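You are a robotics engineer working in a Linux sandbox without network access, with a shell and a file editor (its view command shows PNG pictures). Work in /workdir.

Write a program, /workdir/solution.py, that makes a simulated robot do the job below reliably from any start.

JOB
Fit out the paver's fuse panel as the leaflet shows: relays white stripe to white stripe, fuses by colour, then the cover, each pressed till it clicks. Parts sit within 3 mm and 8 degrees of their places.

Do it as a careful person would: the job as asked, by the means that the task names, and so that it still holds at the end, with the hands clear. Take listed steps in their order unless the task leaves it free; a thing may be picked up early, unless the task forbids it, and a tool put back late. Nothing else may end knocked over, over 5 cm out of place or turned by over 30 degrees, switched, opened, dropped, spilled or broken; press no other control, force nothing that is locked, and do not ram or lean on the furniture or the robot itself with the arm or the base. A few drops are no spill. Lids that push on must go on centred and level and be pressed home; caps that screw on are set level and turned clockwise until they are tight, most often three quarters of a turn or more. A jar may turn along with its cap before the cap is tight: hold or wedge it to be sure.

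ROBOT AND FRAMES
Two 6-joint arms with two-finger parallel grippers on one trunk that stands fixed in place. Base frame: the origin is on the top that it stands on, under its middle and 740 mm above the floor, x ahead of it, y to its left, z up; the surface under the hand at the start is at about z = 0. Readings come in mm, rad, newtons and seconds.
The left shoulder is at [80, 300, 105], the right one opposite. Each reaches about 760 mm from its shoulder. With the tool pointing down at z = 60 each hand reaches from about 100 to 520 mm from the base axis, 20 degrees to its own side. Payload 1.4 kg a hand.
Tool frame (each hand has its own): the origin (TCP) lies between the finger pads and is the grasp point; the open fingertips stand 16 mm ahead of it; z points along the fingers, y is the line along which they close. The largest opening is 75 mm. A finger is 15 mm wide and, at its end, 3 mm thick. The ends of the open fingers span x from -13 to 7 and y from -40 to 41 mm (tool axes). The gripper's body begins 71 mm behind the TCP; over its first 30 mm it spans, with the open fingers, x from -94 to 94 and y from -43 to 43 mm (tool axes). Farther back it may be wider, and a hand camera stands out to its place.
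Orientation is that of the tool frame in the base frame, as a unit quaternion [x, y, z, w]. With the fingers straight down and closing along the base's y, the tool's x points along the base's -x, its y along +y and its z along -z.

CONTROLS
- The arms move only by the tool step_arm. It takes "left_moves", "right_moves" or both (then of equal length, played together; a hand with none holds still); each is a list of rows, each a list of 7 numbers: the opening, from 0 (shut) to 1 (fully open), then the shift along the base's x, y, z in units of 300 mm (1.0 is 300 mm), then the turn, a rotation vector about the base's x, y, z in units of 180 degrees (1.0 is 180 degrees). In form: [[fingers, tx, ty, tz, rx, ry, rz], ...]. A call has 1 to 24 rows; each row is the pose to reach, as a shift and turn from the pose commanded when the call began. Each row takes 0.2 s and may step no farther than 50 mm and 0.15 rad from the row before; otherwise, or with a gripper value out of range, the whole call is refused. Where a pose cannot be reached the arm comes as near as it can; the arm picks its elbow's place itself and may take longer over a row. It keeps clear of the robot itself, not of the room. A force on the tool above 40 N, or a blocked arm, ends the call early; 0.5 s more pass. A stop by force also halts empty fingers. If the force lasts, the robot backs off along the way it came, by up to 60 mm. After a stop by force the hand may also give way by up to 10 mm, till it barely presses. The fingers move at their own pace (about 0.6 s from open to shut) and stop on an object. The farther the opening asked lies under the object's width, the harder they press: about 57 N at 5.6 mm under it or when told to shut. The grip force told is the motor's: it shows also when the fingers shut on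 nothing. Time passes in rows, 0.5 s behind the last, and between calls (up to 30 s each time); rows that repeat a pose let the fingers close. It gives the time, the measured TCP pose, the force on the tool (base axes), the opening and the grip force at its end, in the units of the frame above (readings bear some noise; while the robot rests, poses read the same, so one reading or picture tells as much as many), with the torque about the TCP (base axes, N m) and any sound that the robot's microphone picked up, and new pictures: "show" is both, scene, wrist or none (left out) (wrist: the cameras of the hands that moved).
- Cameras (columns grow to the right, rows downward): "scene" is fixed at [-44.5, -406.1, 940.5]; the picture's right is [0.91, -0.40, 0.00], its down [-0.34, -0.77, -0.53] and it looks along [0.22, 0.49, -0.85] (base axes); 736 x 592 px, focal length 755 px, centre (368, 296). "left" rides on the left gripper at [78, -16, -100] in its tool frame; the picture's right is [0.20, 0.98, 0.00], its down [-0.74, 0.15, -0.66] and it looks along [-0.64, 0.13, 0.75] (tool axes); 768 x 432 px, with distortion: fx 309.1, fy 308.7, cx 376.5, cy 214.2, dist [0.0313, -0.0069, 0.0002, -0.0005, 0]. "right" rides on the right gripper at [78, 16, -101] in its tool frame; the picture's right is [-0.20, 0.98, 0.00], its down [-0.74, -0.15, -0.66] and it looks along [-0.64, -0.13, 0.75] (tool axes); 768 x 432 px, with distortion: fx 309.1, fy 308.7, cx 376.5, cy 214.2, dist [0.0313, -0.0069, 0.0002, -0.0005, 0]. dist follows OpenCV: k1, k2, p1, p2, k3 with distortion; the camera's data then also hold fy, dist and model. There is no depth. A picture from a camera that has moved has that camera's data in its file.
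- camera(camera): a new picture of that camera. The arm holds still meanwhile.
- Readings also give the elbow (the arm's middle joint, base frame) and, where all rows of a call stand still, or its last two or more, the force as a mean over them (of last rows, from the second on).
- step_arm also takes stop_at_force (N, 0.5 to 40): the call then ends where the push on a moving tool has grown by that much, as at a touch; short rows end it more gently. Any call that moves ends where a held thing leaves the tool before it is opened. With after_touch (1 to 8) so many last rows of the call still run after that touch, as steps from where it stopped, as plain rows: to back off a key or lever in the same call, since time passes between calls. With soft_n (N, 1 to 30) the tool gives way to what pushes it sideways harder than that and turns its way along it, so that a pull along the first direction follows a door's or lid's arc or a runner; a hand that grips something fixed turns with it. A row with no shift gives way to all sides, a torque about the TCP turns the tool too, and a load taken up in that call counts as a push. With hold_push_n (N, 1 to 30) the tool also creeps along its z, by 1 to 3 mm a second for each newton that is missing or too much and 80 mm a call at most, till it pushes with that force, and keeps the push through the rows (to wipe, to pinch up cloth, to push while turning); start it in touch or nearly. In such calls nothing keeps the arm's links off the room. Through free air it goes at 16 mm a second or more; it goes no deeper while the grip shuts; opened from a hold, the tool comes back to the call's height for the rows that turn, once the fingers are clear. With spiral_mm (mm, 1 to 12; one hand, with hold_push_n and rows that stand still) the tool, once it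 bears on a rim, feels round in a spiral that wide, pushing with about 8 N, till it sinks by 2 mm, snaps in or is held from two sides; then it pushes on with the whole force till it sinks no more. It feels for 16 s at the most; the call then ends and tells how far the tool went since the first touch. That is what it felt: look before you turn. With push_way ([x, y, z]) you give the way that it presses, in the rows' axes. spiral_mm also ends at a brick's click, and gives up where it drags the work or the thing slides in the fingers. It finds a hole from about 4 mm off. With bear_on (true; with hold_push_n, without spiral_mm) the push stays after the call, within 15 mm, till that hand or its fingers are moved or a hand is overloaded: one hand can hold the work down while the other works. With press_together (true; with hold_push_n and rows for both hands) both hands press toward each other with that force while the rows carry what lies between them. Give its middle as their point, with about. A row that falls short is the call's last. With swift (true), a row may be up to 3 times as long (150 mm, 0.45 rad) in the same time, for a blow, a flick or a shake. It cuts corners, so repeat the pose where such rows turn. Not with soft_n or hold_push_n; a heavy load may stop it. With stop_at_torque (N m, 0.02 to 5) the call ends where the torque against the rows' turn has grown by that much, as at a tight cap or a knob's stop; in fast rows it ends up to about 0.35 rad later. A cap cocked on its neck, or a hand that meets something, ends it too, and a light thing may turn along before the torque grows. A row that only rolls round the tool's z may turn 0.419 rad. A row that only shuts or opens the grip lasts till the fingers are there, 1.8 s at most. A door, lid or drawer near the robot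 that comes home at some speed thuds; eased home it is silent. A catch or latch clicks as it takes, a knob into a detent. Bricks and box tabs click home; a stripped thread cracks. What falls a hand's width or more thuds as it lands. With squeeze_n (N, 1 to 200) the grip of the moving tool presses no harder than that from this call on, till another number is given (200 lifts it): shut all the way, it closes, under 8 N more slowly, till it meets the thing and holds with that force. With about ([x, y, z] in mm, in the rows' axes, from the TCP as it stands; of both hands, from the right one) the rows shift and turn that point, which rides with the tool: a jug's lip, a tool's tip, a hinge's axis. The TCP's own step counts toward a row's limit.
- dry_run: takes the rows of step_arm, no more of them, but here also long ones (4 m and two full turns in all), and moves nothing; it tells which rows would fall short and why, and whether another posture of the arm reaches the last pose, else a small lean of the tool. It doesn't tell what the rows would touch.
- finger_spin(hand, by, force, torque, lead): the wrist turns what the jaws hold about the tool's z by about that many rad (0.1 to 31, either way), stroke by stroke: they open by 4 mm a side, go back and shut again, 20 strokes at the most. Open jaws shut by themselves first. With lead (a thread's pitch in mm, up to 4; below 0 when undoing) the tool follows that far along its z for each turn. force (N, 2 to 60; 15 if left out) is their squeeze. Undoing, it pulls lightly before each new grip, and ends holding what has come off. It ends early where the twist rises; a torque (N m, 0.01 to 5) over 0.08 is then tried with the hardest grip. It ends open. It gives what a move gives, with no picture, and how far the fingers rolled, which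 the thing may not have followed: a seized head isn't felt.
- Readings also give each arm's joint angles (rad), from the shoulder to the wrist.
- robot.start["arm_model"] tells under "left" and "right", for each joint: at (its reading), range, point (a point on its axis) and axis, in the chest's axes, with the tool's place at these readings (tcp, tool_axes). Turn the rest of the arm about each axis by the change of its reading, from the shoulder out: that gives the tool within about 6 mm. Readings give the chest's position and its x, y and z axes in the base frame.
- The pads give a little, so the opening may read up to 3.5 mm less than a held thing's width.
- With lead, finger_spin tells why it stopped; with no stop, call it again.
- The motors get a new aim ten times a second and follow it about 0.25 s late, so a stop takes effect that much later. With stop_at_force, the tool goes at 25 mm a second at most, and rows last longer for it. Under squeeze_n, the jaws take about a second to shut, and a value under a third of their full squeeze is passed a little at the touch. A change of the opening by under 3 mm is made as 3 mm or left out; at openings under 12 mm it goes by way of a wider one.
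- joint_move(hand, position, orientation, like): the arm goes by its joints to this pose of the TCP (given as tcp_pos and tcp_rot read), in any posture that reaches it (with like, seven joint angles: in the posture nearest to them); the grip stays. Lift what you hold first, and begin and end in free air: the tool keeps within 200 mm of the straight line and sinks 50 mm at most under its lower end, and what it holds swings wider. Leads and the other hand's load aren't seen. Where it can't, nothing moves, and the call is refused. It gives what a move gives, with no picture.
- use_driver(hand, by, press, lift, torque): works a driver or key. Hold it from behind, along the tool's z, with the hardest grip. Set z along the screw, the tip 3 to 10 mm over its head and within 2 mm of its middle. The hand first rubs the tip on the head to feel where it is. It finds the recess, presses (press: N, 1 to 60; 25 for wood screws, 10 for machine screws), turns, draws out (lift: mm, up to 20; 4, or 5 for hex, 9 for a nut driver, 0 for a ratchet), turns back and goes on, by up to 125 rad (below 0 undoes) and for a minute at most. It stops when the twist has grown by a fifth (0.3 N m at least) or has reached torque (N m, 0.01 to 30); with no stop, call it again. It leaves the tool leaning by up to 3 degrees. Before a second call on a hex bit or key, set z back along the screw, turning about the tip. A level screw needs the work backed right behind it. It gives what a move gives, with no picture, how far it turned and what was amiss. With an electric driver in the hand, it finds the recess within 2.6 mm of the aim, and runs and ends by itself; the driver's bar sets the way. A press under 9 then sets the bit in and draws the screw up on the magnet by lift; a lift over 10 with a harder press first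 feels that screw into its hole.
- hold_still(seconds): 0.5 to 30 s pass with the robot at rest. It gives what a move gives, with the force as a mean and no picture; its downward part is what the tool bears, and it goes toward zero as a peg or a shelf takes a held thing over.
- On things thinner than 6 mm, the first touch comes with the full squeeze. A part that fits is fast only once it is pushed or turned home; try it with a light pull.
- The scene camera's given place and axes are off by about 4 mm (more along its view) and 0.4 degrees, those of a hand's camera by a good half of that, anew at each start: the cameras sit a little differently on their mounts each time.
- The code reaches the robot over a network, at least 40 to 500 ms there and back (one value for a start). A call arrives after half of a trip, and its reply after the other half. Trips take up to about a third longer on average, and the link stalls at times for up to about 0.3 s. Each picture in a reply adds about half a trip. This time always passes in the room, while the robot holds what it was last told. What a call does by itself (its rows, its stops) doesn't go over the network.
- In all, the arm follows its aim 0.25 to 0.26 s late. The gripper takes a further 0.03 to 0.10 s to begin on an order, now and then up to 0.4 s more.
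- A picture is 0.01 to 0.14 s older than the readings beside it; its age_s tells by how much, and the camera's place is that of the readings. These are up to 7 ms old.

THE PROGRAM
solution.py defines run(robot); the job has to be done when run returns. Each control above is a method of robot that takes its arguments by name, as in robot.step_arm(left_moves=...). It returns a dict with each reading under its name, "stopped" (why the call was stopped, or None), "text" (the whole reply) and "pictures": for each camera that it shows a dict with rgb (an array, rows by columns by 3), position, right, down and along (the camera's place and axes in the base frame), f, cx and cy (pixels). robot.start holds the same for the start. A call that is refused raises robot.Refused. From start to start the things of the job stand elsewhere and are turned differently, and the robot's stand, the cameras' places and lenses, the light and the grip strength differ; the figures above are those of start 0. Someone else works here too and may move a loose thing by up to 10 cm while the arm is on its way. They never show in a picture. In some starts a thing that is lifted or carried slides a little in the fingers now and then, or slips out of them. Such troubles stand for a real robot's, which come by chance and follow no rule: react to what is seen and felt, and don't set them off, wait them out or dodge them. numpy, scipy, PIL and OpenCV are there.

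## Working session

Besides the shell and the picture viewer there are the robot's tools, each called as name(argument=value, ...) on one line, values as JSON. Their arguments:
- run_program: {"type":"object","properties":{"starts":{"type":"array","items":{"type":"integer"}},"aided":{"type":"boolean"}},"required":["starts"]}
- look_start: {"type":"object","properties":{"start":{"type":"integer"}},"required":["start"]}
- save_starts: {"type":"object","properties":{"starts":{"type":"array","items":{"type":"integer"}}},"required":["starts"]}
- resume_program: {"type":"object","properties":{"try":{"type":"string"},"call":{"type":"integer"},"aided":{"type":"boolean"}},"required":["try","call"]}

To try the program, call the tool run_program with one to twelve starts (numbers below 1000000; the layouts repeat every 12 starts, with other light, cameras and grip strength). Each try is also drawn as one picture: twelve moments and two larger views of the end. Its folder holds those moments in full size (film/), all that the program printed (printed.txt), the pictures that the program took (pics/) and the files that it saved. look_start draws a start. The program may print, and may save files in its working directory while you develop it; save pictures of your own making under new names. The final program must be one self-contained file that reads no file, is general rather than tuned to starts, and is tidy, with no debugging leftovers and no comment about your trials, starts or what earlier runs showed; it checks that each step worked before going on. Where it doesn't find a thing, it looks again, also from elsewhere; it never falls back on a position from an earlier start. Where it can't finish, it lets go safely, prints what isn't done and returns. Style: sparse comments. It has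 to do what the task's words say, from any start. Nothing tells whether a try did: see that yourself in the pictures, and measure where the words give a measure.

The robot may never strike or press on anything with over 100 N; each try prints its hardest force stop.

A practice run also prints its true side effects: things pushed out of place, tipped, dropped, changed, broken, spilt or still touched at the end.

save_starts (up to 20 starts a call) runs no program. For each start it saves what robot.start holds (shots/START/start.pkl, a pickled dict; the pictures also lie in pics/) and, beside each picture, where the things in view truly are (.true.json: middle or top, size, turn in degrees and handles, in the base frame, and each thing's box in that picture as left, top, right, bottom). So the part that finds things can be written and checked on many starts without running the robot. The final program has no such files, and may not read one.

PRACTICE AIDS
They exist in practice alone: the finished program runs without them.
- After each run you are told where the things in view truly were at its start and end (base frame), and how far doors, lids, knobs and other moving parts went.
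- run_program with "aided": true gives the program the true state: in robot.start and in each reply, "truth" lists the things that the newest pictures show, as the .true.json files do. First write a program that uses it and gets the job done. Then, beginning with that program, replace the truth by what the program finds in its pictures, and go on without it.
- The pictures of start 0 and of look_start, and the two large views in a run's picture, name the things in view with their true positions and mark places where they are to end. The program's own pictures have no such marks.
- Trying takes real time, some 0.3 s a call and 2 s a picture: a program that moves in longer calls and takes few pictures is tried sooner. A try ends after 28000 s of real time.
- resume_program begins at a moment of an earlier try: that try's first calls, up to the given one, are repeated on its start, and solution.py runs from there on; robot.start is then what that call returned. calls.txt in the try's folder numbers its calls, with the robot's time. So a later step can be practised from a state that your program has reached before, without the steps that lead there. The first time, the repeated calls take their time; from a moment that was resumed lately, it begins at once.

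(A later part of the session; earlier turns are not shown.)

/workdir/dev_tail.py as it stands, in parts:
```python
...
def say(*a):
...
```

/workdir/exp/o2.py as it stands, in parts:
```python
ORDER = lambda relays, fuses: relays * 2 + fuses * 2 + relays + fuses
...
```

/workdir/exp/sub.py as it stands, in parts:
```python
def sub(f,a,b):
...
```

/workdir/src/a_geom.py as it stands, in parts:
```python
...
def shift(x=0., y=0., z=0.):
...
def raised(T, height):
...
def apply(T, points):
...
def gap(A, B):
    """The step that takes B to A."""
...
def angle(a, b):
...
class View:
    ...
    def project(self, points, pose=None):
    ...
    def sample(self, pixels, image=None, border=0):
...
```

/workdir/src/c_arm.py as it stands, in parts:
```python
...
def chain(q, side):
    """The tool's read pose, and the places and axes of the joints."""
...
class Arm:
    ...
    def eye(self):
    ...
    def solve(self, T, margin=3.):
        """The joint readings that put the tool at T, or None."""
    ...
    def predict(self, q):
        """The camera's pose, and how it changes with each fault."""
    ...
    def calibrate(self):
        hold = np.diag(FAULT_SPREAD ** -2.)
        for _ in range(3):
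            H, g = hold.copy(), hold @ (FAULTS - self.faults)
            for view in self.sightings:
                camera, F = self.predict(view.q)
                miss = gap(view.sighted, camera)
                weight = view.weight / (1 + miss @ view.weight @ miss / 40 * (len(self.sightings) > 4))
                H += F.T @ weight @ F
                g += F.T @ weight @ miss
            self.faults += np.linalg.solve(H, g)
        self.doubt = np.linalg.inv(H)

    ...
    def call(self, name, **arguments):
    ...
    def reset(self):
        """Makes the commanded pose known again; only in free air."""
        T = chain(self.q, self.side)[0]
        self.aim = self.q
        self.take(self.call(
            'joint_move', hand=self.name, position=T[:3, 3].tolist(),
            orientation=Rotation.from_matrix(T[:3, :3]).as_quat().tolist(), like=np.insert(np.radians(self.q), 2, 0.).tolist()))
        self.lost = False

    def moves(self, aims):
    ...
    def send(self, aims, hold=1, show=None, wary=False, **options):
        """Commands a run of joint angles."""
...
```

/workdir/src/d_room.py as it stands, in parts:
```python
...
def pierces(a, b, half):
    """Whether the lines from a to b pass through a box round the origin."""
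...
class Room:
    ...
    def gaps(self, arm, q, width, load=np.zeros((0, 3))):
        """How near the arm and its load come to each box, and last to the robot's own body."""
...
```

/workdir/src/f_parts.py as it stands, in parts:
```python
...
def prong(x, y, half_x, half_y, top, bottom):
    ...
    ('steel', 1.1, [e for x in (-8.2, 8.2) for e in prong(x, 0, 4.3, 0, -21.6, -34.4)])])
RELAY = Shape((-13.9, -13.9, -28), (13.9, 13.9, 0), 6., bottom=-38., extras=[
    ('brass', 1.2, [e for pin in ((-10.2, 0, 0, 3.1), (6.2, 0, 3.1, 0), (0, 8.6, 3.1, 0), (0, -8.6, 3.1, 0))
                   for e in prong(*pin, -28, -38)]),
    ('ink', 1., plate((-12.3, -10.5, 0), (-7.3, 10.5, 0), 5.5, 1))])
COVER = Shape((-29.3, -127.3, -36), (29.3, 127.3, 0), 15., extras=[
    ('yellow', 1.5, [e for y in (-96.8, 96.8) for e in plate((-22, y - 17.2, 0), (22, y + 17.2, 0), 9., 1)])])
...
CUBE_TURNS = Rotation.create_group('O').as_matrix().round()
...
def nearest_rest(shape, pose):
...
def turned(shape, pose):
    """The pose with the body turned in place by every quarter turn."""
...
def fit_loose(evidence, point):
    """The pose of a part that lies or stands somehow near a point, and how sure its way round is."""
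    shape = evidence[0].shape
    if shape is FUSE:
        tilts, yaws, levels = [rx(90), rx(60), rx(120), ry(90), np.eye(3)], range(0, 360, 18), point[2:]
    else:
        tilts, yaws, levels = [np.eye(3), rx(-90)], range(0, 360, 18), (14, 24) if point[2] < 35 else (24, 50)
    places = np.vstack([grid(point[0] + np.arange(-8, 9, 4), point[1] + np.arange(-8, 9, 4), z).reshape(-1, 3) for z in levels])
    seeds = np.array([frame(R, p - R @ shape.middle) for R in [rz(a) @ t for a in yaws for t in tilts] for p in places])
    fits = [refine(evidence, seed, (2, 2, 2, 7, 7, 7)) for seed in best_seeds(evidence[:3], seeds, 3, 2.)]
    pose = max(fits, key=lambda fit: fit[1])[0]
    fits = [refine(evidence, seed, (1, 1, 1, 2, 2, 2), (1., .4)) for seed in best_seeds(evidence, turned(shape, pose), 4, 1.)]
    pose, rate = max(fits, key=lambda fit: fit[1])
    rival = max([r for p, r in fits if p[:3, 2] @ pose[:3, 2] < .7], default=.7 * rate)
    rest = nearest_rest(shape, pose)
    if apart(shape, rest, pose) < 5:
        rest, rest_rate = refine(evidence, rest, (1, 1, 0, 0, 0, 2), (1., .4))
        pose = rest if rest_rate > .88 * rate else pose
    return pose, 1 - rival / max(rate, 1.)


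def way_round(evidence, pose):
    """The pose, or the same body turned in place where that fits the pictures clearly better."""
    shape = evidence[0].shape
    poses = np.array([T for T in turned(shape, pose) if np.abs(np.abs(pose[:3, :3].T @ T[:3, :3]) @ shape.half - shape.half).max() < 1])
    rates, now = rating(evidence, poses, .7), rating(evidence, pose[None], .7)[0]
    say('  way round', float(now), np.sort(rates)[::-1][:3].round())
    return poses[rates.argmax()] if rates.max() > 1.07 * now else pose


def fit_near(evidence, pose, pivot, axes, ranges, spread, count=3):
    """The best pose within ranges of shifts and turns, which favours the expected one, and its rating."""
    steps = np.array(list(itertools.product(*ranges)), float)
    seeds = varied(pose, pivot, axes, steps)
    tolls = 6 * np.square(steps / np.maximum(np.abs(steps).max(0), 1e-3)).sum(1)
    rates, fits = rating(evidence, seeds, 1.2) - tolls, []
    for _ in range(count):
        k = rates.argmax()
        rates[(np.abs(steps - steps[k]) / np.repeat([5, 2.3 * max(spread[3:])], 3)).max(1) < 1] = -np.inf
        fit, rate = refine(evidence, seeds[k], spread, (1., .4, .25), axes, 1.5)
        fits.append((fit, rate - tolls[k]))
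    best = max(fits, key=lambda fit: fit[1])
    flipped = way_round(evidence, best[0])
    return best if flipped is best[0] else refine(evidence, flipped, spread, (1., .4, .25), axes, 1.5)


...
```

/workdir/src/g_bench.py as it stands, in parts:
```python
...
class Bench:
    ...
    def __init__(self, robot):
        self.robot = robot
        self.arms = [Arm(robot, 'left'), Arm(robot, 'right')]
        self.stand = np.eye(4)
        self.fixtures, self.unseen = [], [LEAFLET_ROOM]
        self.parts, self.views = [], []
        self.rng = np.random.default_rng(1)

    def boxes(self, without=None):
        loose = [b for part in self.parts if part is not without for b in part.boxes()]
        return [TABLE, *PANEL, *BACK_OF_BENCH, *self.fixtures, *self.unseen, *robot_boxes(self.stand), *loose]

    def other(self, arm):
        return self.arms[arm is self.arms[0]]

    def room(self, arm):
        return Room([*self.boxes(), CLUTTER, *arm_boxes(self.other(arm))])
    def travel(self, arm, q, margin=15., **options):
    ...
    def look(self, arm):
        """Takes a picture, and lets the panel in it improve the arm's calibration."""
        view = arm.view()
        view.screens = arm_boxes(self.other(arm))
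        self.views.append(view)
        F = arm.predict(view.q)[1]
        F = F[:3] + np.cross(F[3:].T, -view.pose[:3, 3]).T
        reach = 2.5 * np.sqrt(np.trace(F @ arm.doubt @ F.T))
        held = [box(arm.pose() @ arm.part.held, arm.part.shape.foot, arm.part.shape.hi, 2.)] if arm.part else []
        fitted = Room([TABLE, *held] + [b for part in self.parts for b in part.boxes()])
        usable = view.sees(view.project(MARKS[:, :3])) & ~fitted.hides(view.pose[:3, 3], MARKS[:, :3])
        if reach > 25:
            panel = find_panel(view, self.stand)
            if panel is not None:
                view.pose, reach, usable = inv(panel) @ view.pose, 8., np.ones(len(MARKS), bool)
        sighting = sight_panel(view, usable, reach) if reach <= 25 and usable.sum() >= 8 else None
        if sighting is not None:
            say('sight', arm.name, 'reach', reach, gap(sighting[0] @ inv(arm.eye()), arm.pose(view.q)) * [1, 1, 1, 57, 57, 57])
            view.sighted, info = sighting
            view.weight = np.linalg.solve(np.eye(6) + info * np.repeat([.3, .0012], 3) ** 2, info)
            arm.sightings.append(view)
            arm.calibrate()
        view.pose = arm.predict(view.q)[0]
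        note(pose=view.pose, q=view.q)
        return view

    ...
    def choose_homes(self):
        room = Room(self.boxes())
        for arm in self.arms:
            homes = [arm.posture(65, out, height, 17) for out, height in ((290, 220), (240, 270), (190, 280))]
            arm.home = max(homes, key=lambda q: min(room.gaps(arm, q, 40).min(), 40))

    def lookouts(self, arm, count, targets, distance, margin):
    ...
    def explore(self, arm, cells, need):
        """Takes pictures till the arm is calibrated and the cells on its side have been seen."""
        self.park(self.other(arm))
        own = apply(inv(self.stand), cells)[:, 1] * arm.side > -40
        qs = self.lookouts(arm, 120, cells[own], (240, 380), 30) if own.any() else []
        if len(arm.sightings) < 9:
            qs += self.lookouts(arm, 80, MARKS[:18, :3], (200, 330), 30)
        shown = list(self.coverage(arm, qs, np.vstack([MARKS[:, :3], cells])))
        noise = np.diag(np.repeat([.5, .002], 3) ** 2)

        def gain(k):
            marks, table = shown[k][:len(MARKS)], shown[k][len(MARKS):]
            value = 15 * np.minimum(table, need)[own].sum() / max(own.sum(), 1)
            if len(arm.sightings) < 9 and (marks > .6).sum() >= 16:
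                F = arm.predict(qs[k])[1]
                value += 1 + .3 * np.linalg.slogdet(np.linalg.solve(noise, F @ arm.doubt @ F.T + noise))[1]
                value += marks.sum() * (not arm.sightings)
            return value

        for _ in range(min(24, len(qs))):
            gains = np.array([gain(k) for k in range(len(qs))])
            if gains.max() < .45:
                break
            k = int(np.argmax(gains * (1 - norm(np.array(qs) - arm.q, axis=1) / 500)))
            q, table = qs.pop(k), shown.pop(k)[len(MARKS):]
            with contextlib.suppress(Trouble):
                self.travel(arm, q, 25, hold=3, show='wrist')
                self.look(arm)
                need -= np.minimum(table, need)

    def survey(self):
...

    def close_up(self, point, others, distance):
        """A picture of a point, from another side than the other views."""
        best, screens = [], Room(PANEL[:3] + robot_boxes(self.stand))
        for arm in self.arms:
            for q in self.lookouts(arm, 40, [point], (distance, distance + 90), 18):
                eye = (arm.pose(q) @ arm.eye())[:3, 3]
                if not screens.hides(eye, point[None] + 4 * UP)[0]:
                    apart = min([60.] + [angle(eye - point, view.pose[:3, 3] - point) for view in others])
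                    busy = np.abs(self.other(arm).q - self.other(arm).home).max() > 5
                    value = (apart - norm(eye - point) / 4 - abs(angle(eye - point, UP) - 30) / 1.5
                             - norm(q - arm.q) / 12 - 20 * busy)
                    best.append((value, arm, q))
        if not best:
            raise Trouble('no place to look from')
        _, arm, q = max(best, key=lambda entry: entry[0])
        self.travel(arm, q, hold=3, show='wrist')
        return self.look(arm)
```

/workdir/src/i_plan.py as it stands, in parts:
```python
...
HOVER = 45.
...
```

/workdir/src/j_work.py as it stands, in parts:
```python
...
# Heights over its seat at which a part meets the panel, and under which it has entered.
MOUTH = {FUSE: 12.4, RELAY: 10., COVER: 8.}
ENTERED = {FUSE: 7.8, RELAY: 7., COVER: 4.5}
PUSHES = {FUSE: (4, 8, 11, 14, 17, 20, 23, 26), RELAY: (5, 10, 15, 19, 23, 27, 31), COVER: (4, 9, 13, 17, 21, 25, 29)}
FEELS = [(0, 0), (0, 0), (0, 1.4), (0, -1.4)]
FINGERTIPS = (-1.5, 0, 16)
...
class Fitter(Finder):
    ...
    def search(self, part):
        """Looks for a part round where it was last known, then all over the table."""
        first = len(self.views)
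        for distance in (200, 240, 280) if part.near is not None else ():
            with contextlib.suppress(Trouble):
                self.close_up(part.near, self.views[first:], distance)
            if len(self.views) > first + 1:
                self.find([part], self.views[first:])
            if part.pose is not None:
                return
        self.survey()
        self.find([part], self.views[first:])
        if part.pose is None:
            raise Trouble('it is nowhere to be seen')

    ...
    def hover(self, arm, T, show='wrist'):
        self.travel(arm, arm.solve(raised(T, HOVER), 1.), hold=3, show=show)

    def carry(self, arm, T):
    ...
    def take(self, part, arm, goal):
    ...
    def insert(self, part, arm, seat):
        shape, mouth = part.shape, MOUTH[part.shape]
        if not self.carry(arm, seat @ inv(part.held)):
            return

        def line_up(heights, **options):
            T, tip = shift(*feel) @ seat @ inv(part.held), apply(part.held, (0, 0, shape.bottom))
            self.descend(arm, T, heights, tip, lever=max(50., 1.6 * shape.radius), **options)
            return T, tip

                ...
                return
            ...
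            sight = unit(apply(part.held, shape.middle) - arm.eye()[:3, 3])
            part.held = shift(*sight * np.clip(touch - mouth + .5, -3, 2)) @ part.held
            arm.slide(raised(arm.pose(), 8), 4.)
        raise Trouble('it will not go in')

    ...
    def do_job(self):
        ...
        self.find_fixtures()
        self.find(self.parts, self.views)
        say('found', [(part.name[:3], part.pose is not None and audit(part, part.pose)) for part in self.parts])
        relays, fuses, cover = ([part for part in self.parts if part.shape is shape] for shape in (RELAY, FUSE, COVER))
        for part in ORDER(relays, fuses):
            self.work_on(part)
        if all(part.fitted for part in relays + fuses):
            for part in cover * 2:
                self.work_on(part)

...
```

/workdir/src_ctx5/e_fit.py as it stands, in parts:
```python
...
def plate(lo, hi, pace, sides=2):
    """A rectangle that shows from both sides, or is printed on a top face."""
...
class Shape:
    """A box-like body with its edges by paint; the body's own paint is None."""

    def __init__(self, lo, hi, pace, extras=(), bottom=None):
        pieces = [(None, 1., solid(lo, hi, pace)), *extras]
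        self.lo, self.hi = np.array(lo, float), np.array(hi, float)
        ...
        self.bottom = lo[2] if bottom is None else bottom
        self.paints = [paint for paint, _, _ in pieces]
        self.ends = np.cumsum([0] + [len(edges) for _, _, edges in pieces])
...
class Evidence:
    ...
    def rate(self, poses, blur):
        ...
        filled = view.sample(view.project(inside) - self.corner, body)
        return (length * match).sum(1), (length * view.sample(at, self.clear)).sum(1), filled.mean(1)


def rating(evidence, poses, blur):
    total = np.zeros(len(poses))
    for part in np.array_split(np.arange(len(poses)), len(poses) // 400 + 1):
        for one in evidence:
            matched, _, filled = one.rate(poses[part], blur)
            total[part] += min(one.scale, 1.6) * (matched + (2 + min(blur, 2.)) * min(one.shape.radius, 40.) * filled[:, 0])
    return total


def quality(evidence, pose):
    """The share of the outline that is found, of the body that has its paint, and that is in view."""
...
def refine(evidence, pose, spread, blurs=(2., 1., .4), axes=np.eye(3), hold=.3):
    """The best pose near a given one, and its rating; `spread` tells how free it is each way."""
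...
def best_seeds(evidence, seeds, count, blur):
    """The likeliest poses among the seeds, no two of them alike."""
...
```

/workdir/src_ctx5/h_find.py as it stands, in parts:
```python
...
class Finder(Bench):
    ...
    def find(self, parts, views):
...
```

View /workdir/v/a.png

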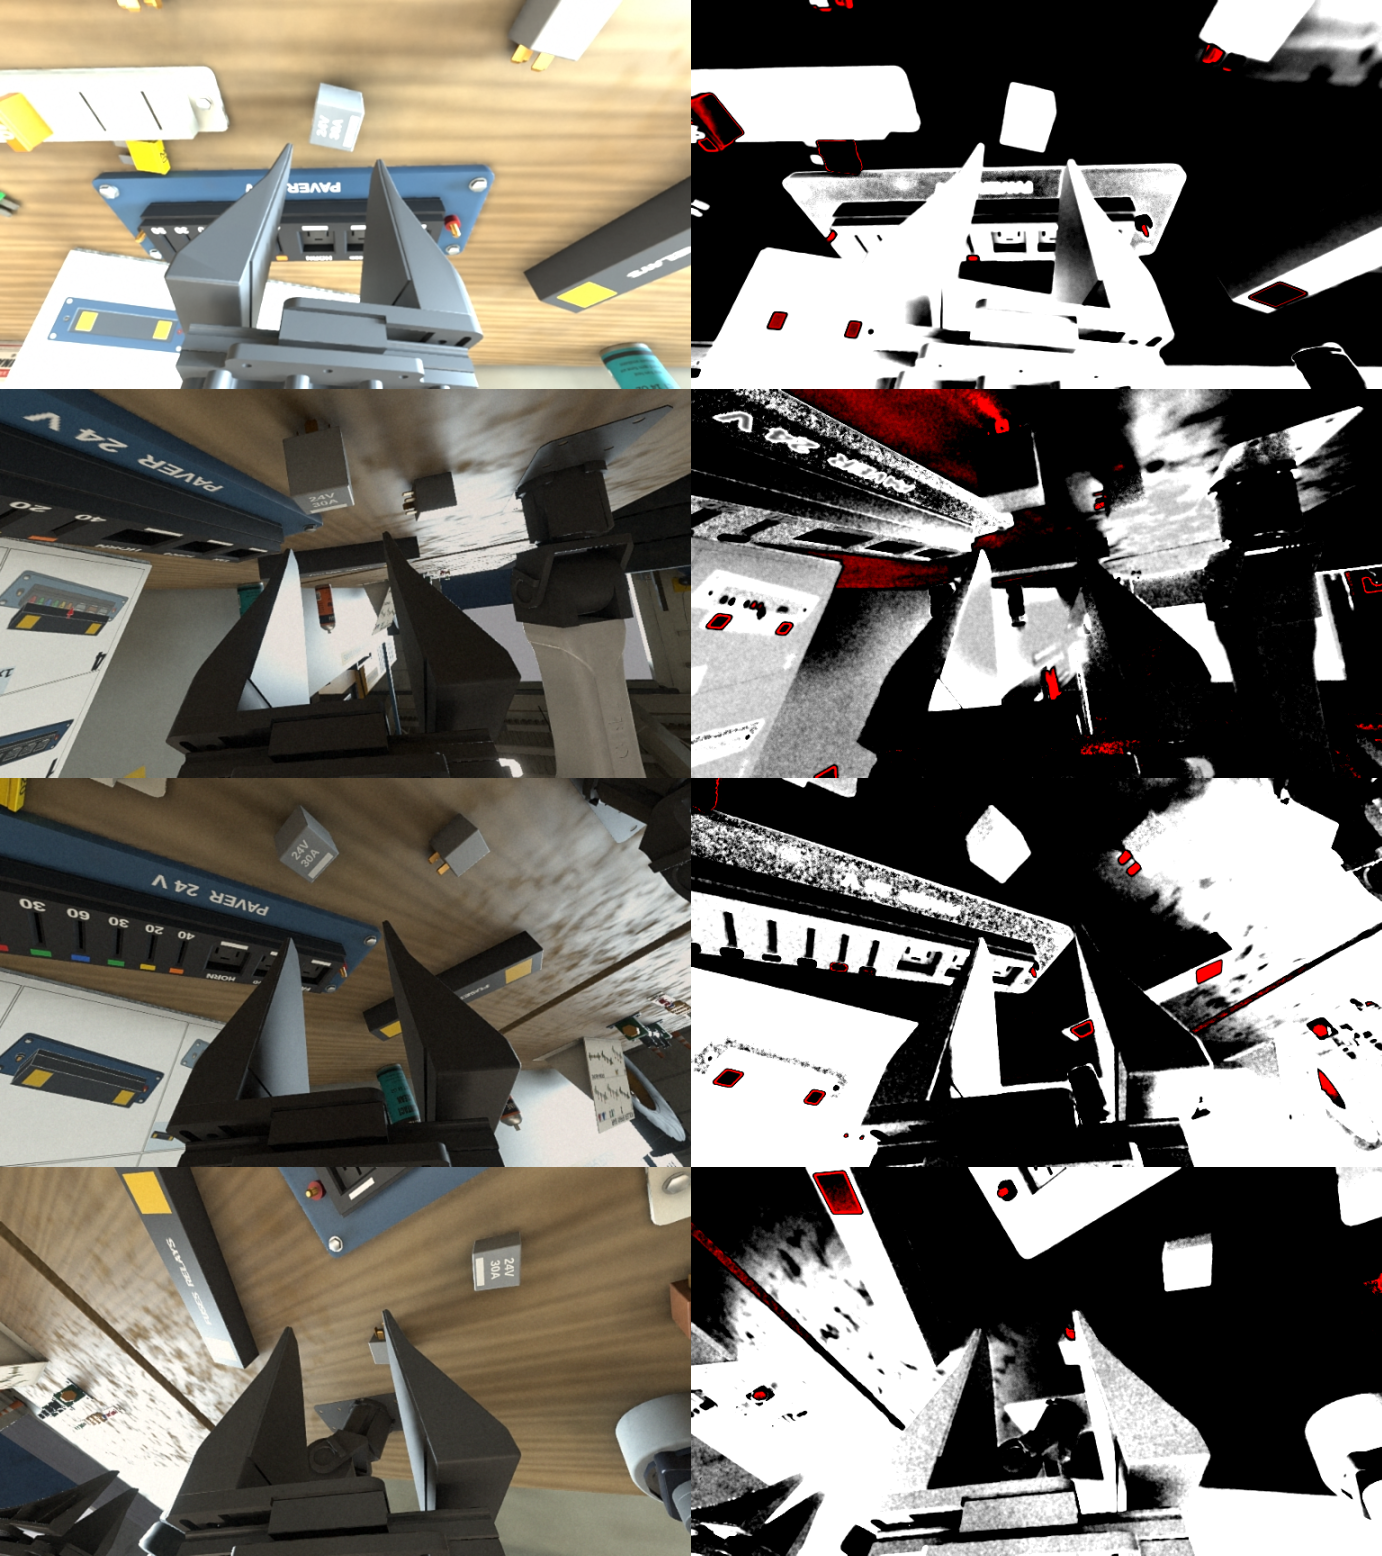

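```bash
cd /workdir; cp -r src src_ctx7; cat > /tmp/p.py <<'E'
exec(open('/workdir/exp/sub.py').read())
# 1 command drift
sub('c_arm.py','''        """Makes the commanded pose known again; only in free air."""
        T = chain(self.q, self.side)[0]
        self.aim = self.q
        self.take(self.call(
            'joint_move', hand=self.name, position=T[:3, 3].tolist(),
            orientation=Rotation.from_matrix(T[:3, :3]).as_quat().tolist(), like=np.insert(np.radians(self.q), 2, 0.).tolist()))
        self.lost = False
''','''        """Commands the aim outright, since relative moves drift from it; only in free air."""
        T = chain(self.aim, self.side)[0]
        self.take(self.call('joint_move', hand=self.name, position=T[:3, 3].tolist(),
                            orientation=Rotation.from_matrix(T[:3, :3]).as_quat().tolist(),
                            like=np.insert(np.radians(self.aim), 2, 0.).tolist()))
        self.lost = False
''')
sub('j_work.py','''        self.travel(arm, arm.solve(raised(T, HOVER), 1.), hold=3, show=show)
''','''        self.travel(arm, arm.solve(raised(T, HOVER), 1.))
        with contextlib.suppress(Trouble):
            arm.reset()
        say('  reset', arm.aim - arm.q)
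        arm.send([], 1, show)
''')
# 3 homes
sub('g_bench.py','''            arm.home = max(homes, key=lambda q: min(room.gaps(arm, q, 40).min(), 40))
''','''            homes = np.clip(homes, arm.limits[:, 0] + 3, arm.limits[:, 1] - 3)
            arm.home = max(homes, key=lambda q: min(room.gaps(arm, q, 40).min(), 40))
''')
# 4 memory
sub('c_arm.py','''            for view in self.sightings:
                camera, F = self.predict(view.q)
                miss = gap(view.sighted, camera)
                weight = view.weight / (1 + miss @ view.weight @ miss / 40 * (len(self.sightings) > 4))
''','''            for q, sighted, weight in self.sightings:
                camera, F = self.predict(q)
                miss = gap(sighted, camera)
                weight = weight / (1 + miss @ weight @ miss / 40 * (len(self.sightings) > 4))
''')
sub('g_bench.py','''        self.views.append(view)
''','')
sub('g_bench.py','''            view.sighted, info = sighting
            view.weight = np.linalg.solve(np.eye(6) + info * np.repeat([.3, .0012], 3) ** 2, info)
            arm.sightings.append(view)
''','''            sighted, info = sighting
            weight = np.linalg.solve(np.eye(6) + info * np.repeat([.3, .0012], 3) ** 2, info)
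            arm.sightings.append((view.q, sighted, weight))
''')
sub('g_bench.py','''                self.look(arm)
                need -=''','''                self.views.append(self.look(arm))
                need -=''')
sub('g_bench.py','''    def close_up(self, point, others, distance):
        """A picture of a point, from another side than the other views."""''','''    def close_up(self, point, distance):
        """Adds a picture of a point, from another side than the other views."""''')
sub('g_bench.py','''                    apart = min([60.] + [angle(eye - point, view.pose[:3, 3] - point) for view in others])
''','''                    novelty = min([60.] + [angle(eye - point, view.pose[:3, 3] - point) for view in self.views])
''')
sub('g_bench.py','value = (apart - norm','value = (novelty - norm')
sub('g_bench.py','''        return self.look(arm)
''','''        self.views.append(self.look(arm))
''')
sub('j_work.py','''        first = len(self.views)
        for distance in (200, 240, 280) if part.near is not None else ():
            with contextlib.suppress(Trouble):
                self.close_up(part.near, self.views[first:], distance)
            if len(self.views) > first + 1:
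                self.find([part], self.views[first:])
            if part.pose is not None:
                return
        self.survey()
        self.find([part], self.views[first:])
''','''        self.views = []
        for distance in (200, 240, 280) if part.near is not None else ():
            with contextlib.suppress(Trouble):
                self.close_up(part.near, distance)
            if len(self.views) > 1:
                self.find([part])
            if part.pose is not None:
                return
        self.survey()
        self.find([part])
''')
# 6, 7 way round
sub('e_fit.py','''    def __init__(self, lo, hi, pace, extras=(), bottom=None):
''','''    def __init__(self, lo, hi, pace, extras=(), bottom=None, pins=()):
''')
sub('e_fit.py','''        self.paints = [paint''','''        self.pins = np.array(pins, float)
        self.paints = [paint''')
sub('e_fit.py','''        return (length * match).sum(1), (length * view.sample(at, self.clear)).sum(1), filled.mean(1)
''','''        return (length * match).sum(1), (length * view.sample(at, self.clear)).sum(1), filled.mean(1)

    def pinned(self, poses):
        """For each pose, how well the pins that would show have their paint."""
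        shape, view, size = self.shape, self.view, 2 * round(2 * self.scale) + 1
        if not len(shape.pins):
            return 0.
        mask = cv2.GaussianBlur(cv2.dilate(self.masks[1], np.ones((size, size))), (0, 0), max(.7 * self.scale, .5))
        R, p = poses[:, :3, :3], poses[:, None, :3, 3]
        hidden = pierces((view.pose[:3, 3] - p) @ R - shape.middle, shape.pins[None] - shape.middle, shape.half - .3)
        pixels = view.project(shape.pins @ R.transpose(0, 2, 1) + p) - self.corner
        return (~hidden * view.sample(pixels, (mask - .35) * self.clear)).sum(1)
''')
sub('e_fit.py','''def quality(evidence, pose):''','''def verdict(evidence, poses):
    """A rating that tells which way round a body is."""
    poses = np.array(poses)
    return rating(evidence, poses, .7) + sum(8 * min(one.scale, 1.6) * one.pinned(poses) for one in evidence)


def quality(evidence, pose):''')
sub('f_parts.py','''RELAY = Shape((-13.9, -13.9, -28), (13.9, 13.9, 0), 6., bottom=-38., extras=[
    ('brass', 1.2, [e for pin in ((-10.2, 0, 0, 3.1), (6.2, 0, 3.1, 0), (0, 8.6, 3.1, 0), (0, -8.6, 3.1, 0))
                   for e in prong(*pin, -28, -38)]),
    ('ink', 1., plate((-12.3, -10.5, 0), (-7.3, 10.5, 0), 5.5, 1))])
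''','''PINS = ((-10.2, 0, 0, 3.1), (6.2, 0, 3.1, 0), (0, 8.6, 3.1, 0), (0, -8.6, 3.1, 0))
RELAY = Shape((-13.9, -13.9, -28), (13.9, 13.9, 0), 6., bottom=-38., extras=[
    ('brass', 1.2, [e for pin in PINS for e in prong(*pin, -28, -38)]),
    ('ink', 1., plate((-12.3, -10.5, 0), (-7.3, 10.5, 0), 5.5, 1))],
    pins=[(*pin[:2], z) for pin in PINS for z in (-30.5, -33.5, -36.5)])
''')
sub('f_parts.py','''near a point, and how sure its way round is."""''','''near a point."""''')
sub('f_parts.py','''    fits = [refine(evidence, seed, (1, 1, 1, 2, 2, 2), (1., .4)) for seed in best_seeds(evidence, turned(shape, pose), 4, 1.)]
    pose, rate = max(fits, key=lambda fit: fit[1])
    rival = max([r for p, r in fits if p[:3, 2] @ pose[:3, 2] < .7], default=.7 * rate)
''','''    seeds = turned(shape, pose)
    fits = [refine(evidence, seeds[k], (1, 1, 1, 2, 2, 2), (1., .4)) for k in np.argsort(-verdict(evidence, seeds))[:4]]
    pose, rate = fits[verdict(evidence, [fit[0] for fit in fits]).argmax()]
''')
sub('f_parts.py','''    return pose, 1 - rival / max(rate, 1.)
''','''    return pose
''')
sub('f_parts.py','''    poses = np.array([T for T in turned(shape, pose) if np.abs(np.abs(pose[:3, :3].T @ T[:3, :3]) @ shape.half - shape.half).max() < 1])
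    rates, now = rating(evidence, poses, .7), rating(evidence, pose[None], .7)[0]
    say('  way round', float(now), np.sort(rates)[::-1][:3].round())
    return poses[rates.argmax()] if rates.max() > 1.07 * now else pose
''','''    poses = turned(shape, pose)[np.abs(np.abs(CUBE_TURNS) @ shape.half - shape.half).max(1) < 1]
    rates, now = verdict(evidence, poses), verdict(evidence, [pose])[0]
    say('  way round', float(now), np.sort(rates)[::-1][:3].round())
    return poses[rates.argmax()] if rates.max() - now > .07 * abs(now) else pose


def grounded(shape, pose, eye):
    """The pose moved along the line of sight till it rests on the table."""
    rest, middle = nearest_rest(shape, pose), apply(pose, shape.middle)
    slide = (middle - eye) * (apply(rest, shape.middle) - middle)[2] / (middle - eye)[2]
    return shift(*slide[:2]) @ rest
''')
sub('f_parts.py','''    return best if flipped is best[0] else refine(evidence, flipped, spread, (1., .4, .25), axes, 1.5)
''','''    if flipped is best[0]:
        return best
    if not spread[2]:
        flipped = grounded(evidence[0].shape, flipped, evidence[0].view.pose[:3, 3])
    fits = [best, refine(evidence, flipped, spread, (1., .4, .25), axes, 1.5)]
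    return fits[verdict(evidence, [fit[0] for fit in fits]).argmax()]
''')
# 8
sub('j_work.py','RELAY: 10., COVER: 8.}','RELAY: 9.5, COVER: 8.}')
sub('j_work.py','FEELS = [(0, 0), (0, 0), (0, 1.4), (0, -1.4)]','FEELS = [(0, 0), (0, 0), (0, 1.2), (0, -1.2), (1.2, 0), (-1.2, 0)]')
sub('j_work.py','''            part.held = shift(*sight * np.clip(touch - mouth + .5, -3, 2)) @ part.held
''','''            early = touch - mouth - np.clip(touch - mouth, -.7, .7)
            part.held = shift(*sight * np.clip(early, -3, 2)) @ part.held
''')
# 5
sub('j_work.py','''        self.find(self.parts, self.views)
''','''        self.find(self.parts)
''')
sub('j_work.py','''        relays, fuses, cover = (''','''        missing = [part for part in self.parts if part.pose is None]
        if missing:
            self.survey()
            self.find(missing)
        relays, fuses, cover = (''')
sub('j_work.py','ORDER(relays, fuses)','relays * 3 + fuses * 3 + relays + fuses')
sub('j_work.py','cover * 2','cover * 3')
E
python3 /tmp/p.py; cat exp/v5.py | head -40; cat exp/r6.py; python3 exp/r6.py 20 relay | tail -70
```

```text
exec(open('/workdir/exp/ds.py').read())
def draw(view,shape,pose,size=120,zoom=2,centre=None):
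    c=view.project(apply(pose,shape.middle)) if centre is None else centre
    M=np.array([[zoom,0,size*zoom/2-c[0]*zoom],[0,zoom,size*zoom/2-c[1]*zoom]])
    im=cv2.warpAffine(np.ascontiguousarray(view.rgb[:,:,::-1]),M,(int(size*zoom),)*2,flags=cv2.INTER_CUBIC)
    eye=apply(inv(pose),view.pose[:3,3]); mid=(shape.a+shape.b)/2; s=eye-mid
    vis=((s*shape.front).sum(1)>0)|((s*shape.back).sum(1)>0)
    vis[shape.ends[1]:]&=~pierces(eye-shape.middle,mid[shape.ends[1]:]-shape.middle,shape.half-.3)
    for a,b in zip(shape.a[vis],shape.b[vis]):
        a,b=[(view.project(apply(pose,p))@M[:,:2].T+M[:,2])*16 for p in (a*.75+b*.25,a*.25+b*.75)]
        if max(np.abs(a).max(),np.abs(b).max())<1e5: cv2.line(im,tuple(a.astype(int).tolist()),tuple(b.astype(int).tolist()),(255,0,255),1,cv2.LINE_AA,4)
    return im
def good_views(views,p,n=4):
    out=[]
    for v in views:
        if (p-v.pose[:3,3])@v.pose[:3,2]<40: continue
        if v.sees(v.project(p+corners((-12,-12,0),(12,12,0)))).all() and not Room(PANEL[:3]).hides(v.pose[:3,3],p[None])[0]: out.append(v)
    return sorted(out,key=lambda v:norm(v.pose[:3,3]-p)/unit(v.pose[:3,3]-p)[2]**.5)[:n]
def lying(shape,p,yaws,rests):
    out=[]
    for R in rests:
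        for yaw in yaws:
            Q=rz(yaw)@R; out.append(frame(Q,p-Q@shape.middle))
    return np.array(out)
if __name__=='__main__' and sys.argv[0].endswith('v5.py'):
  ims=[];fits=[]
  for st in map(int,sys.argv[1:]):
    D=load(st)
    for t in D['things']:
        kind=t['name'].split()[-1]
        if kind not in('fuse','relay'): continue
        shape=FUSE if kind=='fuse' else RELAY; p=apply(D['true'],t['centre'])
        vs=good_views(D['views'],p)
        t0=time.time()
        ev=[Evidence(v,shape,t['name'].split()[0],p) for v in vs]
        rests=[rx(90)] if p[2]<20 else [np.eye(3)]
        seeds=np.concatenate([lying(shape,p+(dx,dy,6*(p[2]>20)),range(0,360,15),rests) for dx in (-6,-3,0,3,6) for dy in (-6,-3,0,3,6)])
        res=[refine(ev,s,(2,2,2,6,6,6)) for s in best_seeds(ev,seeds,3,2.)]
        P,r=max(res,key=lambda x:x[1])
        c=apply(P,(0,0,shape.bottom/2))
import re,sys,glob,numpy as np
np.set_printoptions(precision=1,suppress=True,linewidth=170)
vec=lambda s:np.array(s.split(),float)
for f in sorted(glob.glob('/workdir/runs/%03d_start*/say.txt'%int(sys.argv[1]))):
    st=f.split('start')[1].split('/')[0]; pushes=[]; sight=''
    for l in open(f):
        m=re.match(r'\[(\d+)\] == (.*) insert (\w+) .*tilt (\d+)',l)
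        if m: who=m.group(2),m.group(3)[0],m.group(4); sight=''
        if ' sight ' in l: sight='S'
        m=re.match(r'.*track (.*?) \S+ lean (\S+) \[(.*?)\] (\S+) err \[(.*?)\]',l)
        if m: err=vec(m.group(5)); held=vec(m.group(3)); pushes=[]
        m=re.match(r'.*down \S+ \[(.*?)\]',l)
        if m: down=vec(m.group(1))
        m=re.match(r'.*push (\d+) \[(.*?)\]',l)
        if m: pushes.append(vec(m.group(2)))
        m=re.match(r'\[(\d+)\] inserted (\w+)',l)
        if m and sys.argv[2] in who[0] and pushes:
            print(st,m.group(1).rjust(4),who[0][:5],who[1],who[2].rjust(2),sight.ljust(1),'OK  ' if m.group(2)=='True' else 'FAIL','err',err,'down',down[:2],'push',pushes[0][:3],'true',pushes[0][:2]-err[:2],'yaw %.1f'%pushes[0][5],len(pushes))
48  170 grey  l  1 S OK   err [-0.1  0.2 -0.3] down [0.2 0.3] push [-0.9 -0.   7.2] true [-0.8 -0.2] yaw 0.1 6
48  256 brown l  0   OK   err [ 0.1  0.1 -0.9] down [0.2 0.5] push [0.1 0.9 6.3] true [0.  0.8] yaw 0.1 6
48  333 grey  l  2 S OK   err [-0.  -0.6 -0.3] down [-0.3  0.3] push [-1.4 -0.7  6.9] true [-1.4 -0.1] yaw -0.2 6
49  190 grey  l  2 S OK   err [-0.2  0.5 -1.1] down [0.1 0.3] push [-0.3 -0.5  6.1] true [-0.1 -1. ] yaw -0.1 6
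49  312 brown l  2 S OK   err [ 0.1  0.2 -0.2] down [0.3 0. ] push [-0.5 -0.2  5.8] true [-0.6 -0.4] yaw 0.0 5
49  434 grey  l  3 S FAIL err [-0.  -0.6 -0.5] down [ 0.4 -0.5] push [-0.5 -1.6  8.4] true [-0.5 -1. ] yaw -0.2 7
49  451 grey  l  3 S OK   err [-0.6  0.7  0.4] down [ 0.5 -0.3] push [-1.5 -0.6  6.9] true [-0.9 -1.3] yaw -0.4 6
50  355 grey  l  2 S FAIL err [-0.3  1.1  0.5] down [0.  0.3] push [0.5 0.8 8.9] true [ 0.8 -0.3] yaw 0.1 3
50  371 grey  l  2 S FAIL err [-0.5  2.2  0.9] down [-0.4  0.2] push [-1.  -1.5  9.4] true [-0.5 -3.7] yaw 0.1 7
50  385 grey  l  2 S OK   err [-0.4  0.9  0.9] down [ 0.1 -0.3] push [-1.  -0.2  7.7] true [-0.6 -1.1] yaw -0.1 7
50  480 brown l  2 S OK   err [-0.1 -0.5 -0.2] down [ 0.4 -0.7] push [-0.7 -0.3  6.4] true [-0.6  0.2] yaw -0.0 6
51  225 brown l  2   OK   err [-0.3 -0.6 -1.1] down [ 0.5 -0.1] push [-0.4 -0.3  5.6] true [-0.1  0.3] yaw -0.1 4
51  366 grey  l  1 S OK   err [-0.1 -0.5 -0.6] down [0.1 0.3] push [-1.9 -0.4  6.3] true [-1.8  0.1] yaw -0.0 6
51  466 grey  l 19   OK   err [ 0.5 -0.7 -1.1] down [0.2 0.3] push [ 0.2 -0.7  6.1] true [-0.3 -0. ] yaw -0.0 5
52  242 grey  l  2   OK   err [0.1 0.1 0.2] down [-0.4  0.1] push [1.  0.2 6.6] true [0.9 0.1] yaw -0.3 4
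52  336 brown l  1   FAIL err [ 0.3  0.8 -0.8] down [-0.4 -0.1] push [-0.1  1.3  7.9] true [-0.4  0.5] yaw 0.3 7
52  353 brown l  1   FAIL err [ 1.2 -1.   0.4] down [0.1 0. ] push [0.5 0.8 9.3] true [-0.8  1.8] yaw 0.3 7
52  363 brown l  1   FAIL err [ 0.8 -0.9 -0.1] down [-0.6 -0.1] push [-0.   1.4 10.3] true [-0.8  2.3] yaw 0.2 3
52  380 brown l  1   FAIL err [ 1.  -0.3  0.1] down [-0.2 -0.3] push [-0.5  0.3  8.4] true [-1.5  0.6] yaw 0.0 7
52  401 brown l  2   OK   err [ 1.2 -0.5  0. ] down [-0.1 -0.2] push [ 0.9 -0.8  6.9] true [-0.3 -0.3] yaw -0.0 5
52  472 grey  l  2 S FAIL err [-0.1 -0.2 -0.9] down [ 0.3 -0.3] push [-0.8 -2.6  8. ] true [-0.7 -2.4] yaw -0.2 3
52  487 grey  l  2 S OK   err [-0.4 -0.4  0.1] down [ 0.4 -0.5] push [-1.2 -0.6  7.8] true [-0.8 -0.2] yaw 0.1 5
53  213 grey  r  2   OK   err [ 0.5  0.9 -1. ] down [ 0.3 -0.8] push [-0.7  1.2  5.8] true [-1.2  0.3] yaw 0.1 5
53  293 brown r  2   OK   err [ 0.7  1.  -1.5] down [0.3 0.2] push [-0.1  2.2  5.3] true [-0.8  1.2] yaw 0.1 5
53  374 grey  r  2   OK   err [ 0.6  0.7 -1.4] down [ 0.4 -0.1] push [-0.3  2.6  5.8] true [-0.9  1.9] yaw 0.5 6
54  237 grey  l  2 S OK   err [-0.5 -0.4 -0.7] down [-0.2 -0. ] push [-0.3  0.2  6.4] true [0.2 0.6] yaw 0.3 5
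54  403 brown l  2 S FAIL err [ 0.7 -0.6 -0.5] down [-0.   0.2] push [0.9 1.6 9.6] true [0.2 2.2] yaw 0.1 3
54  421 brown l  2 S OK   err [ 0.4 -0.3 -1.4] down [ 0.8 -0.3] push [-0.7 -0.7  6.5] true [-1.1 -0.4] yaw -0.0 6
54  568 grey  l  2 S FAIL err [-0.3 -1.1 -0.6] down [0.4 0. ] push [-1.1 -0.8  8.6] true [-0.8  0.3] yaw 0.2 3
54  583 grey  l  2 S FAIL err [ 0.4  0.8 -0.2] down [-0.5  0.1] push [-1.1 -1.4  9.5] true [-1.5 -2.2] yaw -0.3 7
54  601 grey  l  2 S OK   err [-0.   1.2  0.6] down [0.3 0.3] push [-1.1 -1.9  7. ] true [-1.1 -3.1] yaw -0.3 5
55  141 grey  l  2 S OK   err [ 0.2 -0.  -0.6] down [-0.1  0.3] push [-0.  -0.1  6.4] true [-0.2 -0.1] yaw 0.0 5
55  327 brown l  1 S FAIL err [ 0.1 -0.3 -0.4] down [ 0.5 -0.2] push [-0.1 -1.2  8.5] true [-0.2 -0.9] yaw -0.1 3
55  341 brown l  1 S FAIL err [0.4 0.1 0.7] down [ 0.1 -0.3] push [-0.8 -1.3  9.4] true [-1.2 -1.4] yaw -0.2 7
55  355 brown l  1 S OK   err [-0.1  1.1 -0. ] down [ 0.1 -0.4] push [-0.6 -1.1  7. ] true [-0.5 -2.2] yaw 0.0 5
55  447 grey  l  2 S OK   err [-0.1 -0.1 -0.1] down [ 0.2 -0.4] push [-1.1 -1.4  6.2] true [-1.  -1.3] yaw -0.3 6
56  163 grey  l  0 S OK   err [-0.  -0.8 -1.2] down [-0.1 -0.2] push [-0.3 -0.8  5.4] true [-0.3  0. ] yaw -0.2 5
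56  216 brown l  2 S OK   err [ 0.8 -0.1 -0.5] down [-0.  0.] push [-0.  -0.3  6.2] true [-0.8 -0.2] yaw -0.1 7
56  284 grey  l  2 S OK   err [ 0.4 -0.9 -1.4] down [ 0.1 -0.3] push [-1.7 -1.4  6.5] true [-2.1 -0.5] yaw -0.2 6
57  183 grey  l  1 S OK   err [-0.3 -0.1 -0.5] down [-0.5 -0.3] push [-0.1  0.4  7.1] true [0.2 0.5] yaw 0.1 6
57  260 brown l  1 S OK   err [ 0.3 -0.2 -0.9] down [-0.2  0.2] push [-0.9 -0.8  5.9] true [-1.2 -0.6] yaw -0.1 5
57  367 grey  l  1 S OK   err [-1.1  0.6 -0.6] down [-0.4  0.4] push [-0.8 -0.8  6.5] true [ 0.3 -1.4] yaw -0.2 5
58  151 grey  l  2 S OK   err [ 0.3  0.8 -1.2] down [-0.2 -0.7] push [-0.7 -0.2  6.4] true [-0.9 -1. ] yaw 0.0 5
58  226 brown r  1   OK   err [-1.   1.2 -1.8] down [0.5 0.1] push [-0.6  0.   4.8] true [ 0.4 -1.2] yaw -0.4 6
58  284 grey  r  1   OK   err [-0.2  0.7 -1.3] down [0.7 0.4] push [-0.7  0.8  5.1] true [-0.5  0.1] yaw 0.2 5
59  295 grey  l  2 S FAIL err [-0.5 -0.5 -0.5] down [ 0.2 -0. ] push [-0.8 -1.2  7.5] true [-0.3 -0.7] yaw 0.2 7
59  311 grey  l  2 S OK   err [-0.2  1.1  0.5] down [-0.3 -0.4] push [-1.4  0.4  6.7] true [-1.2 -0.7] yaw -0.0 6
59  367 brown r  2   OK   err [ 0.1  0.8 -2.3] down [ 0.2 -0.1] push [-0.7  0.8  3.7] true [-0.8 -0. ] yaw -0.0 5
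59  466 grey  r  3   OK   err [-0.3  0.6 -1.9] down [-0.2 -0.2] push [-0.2 -0.   5.6] true [ 0.1 -0.6] yaw -0.3 4
```

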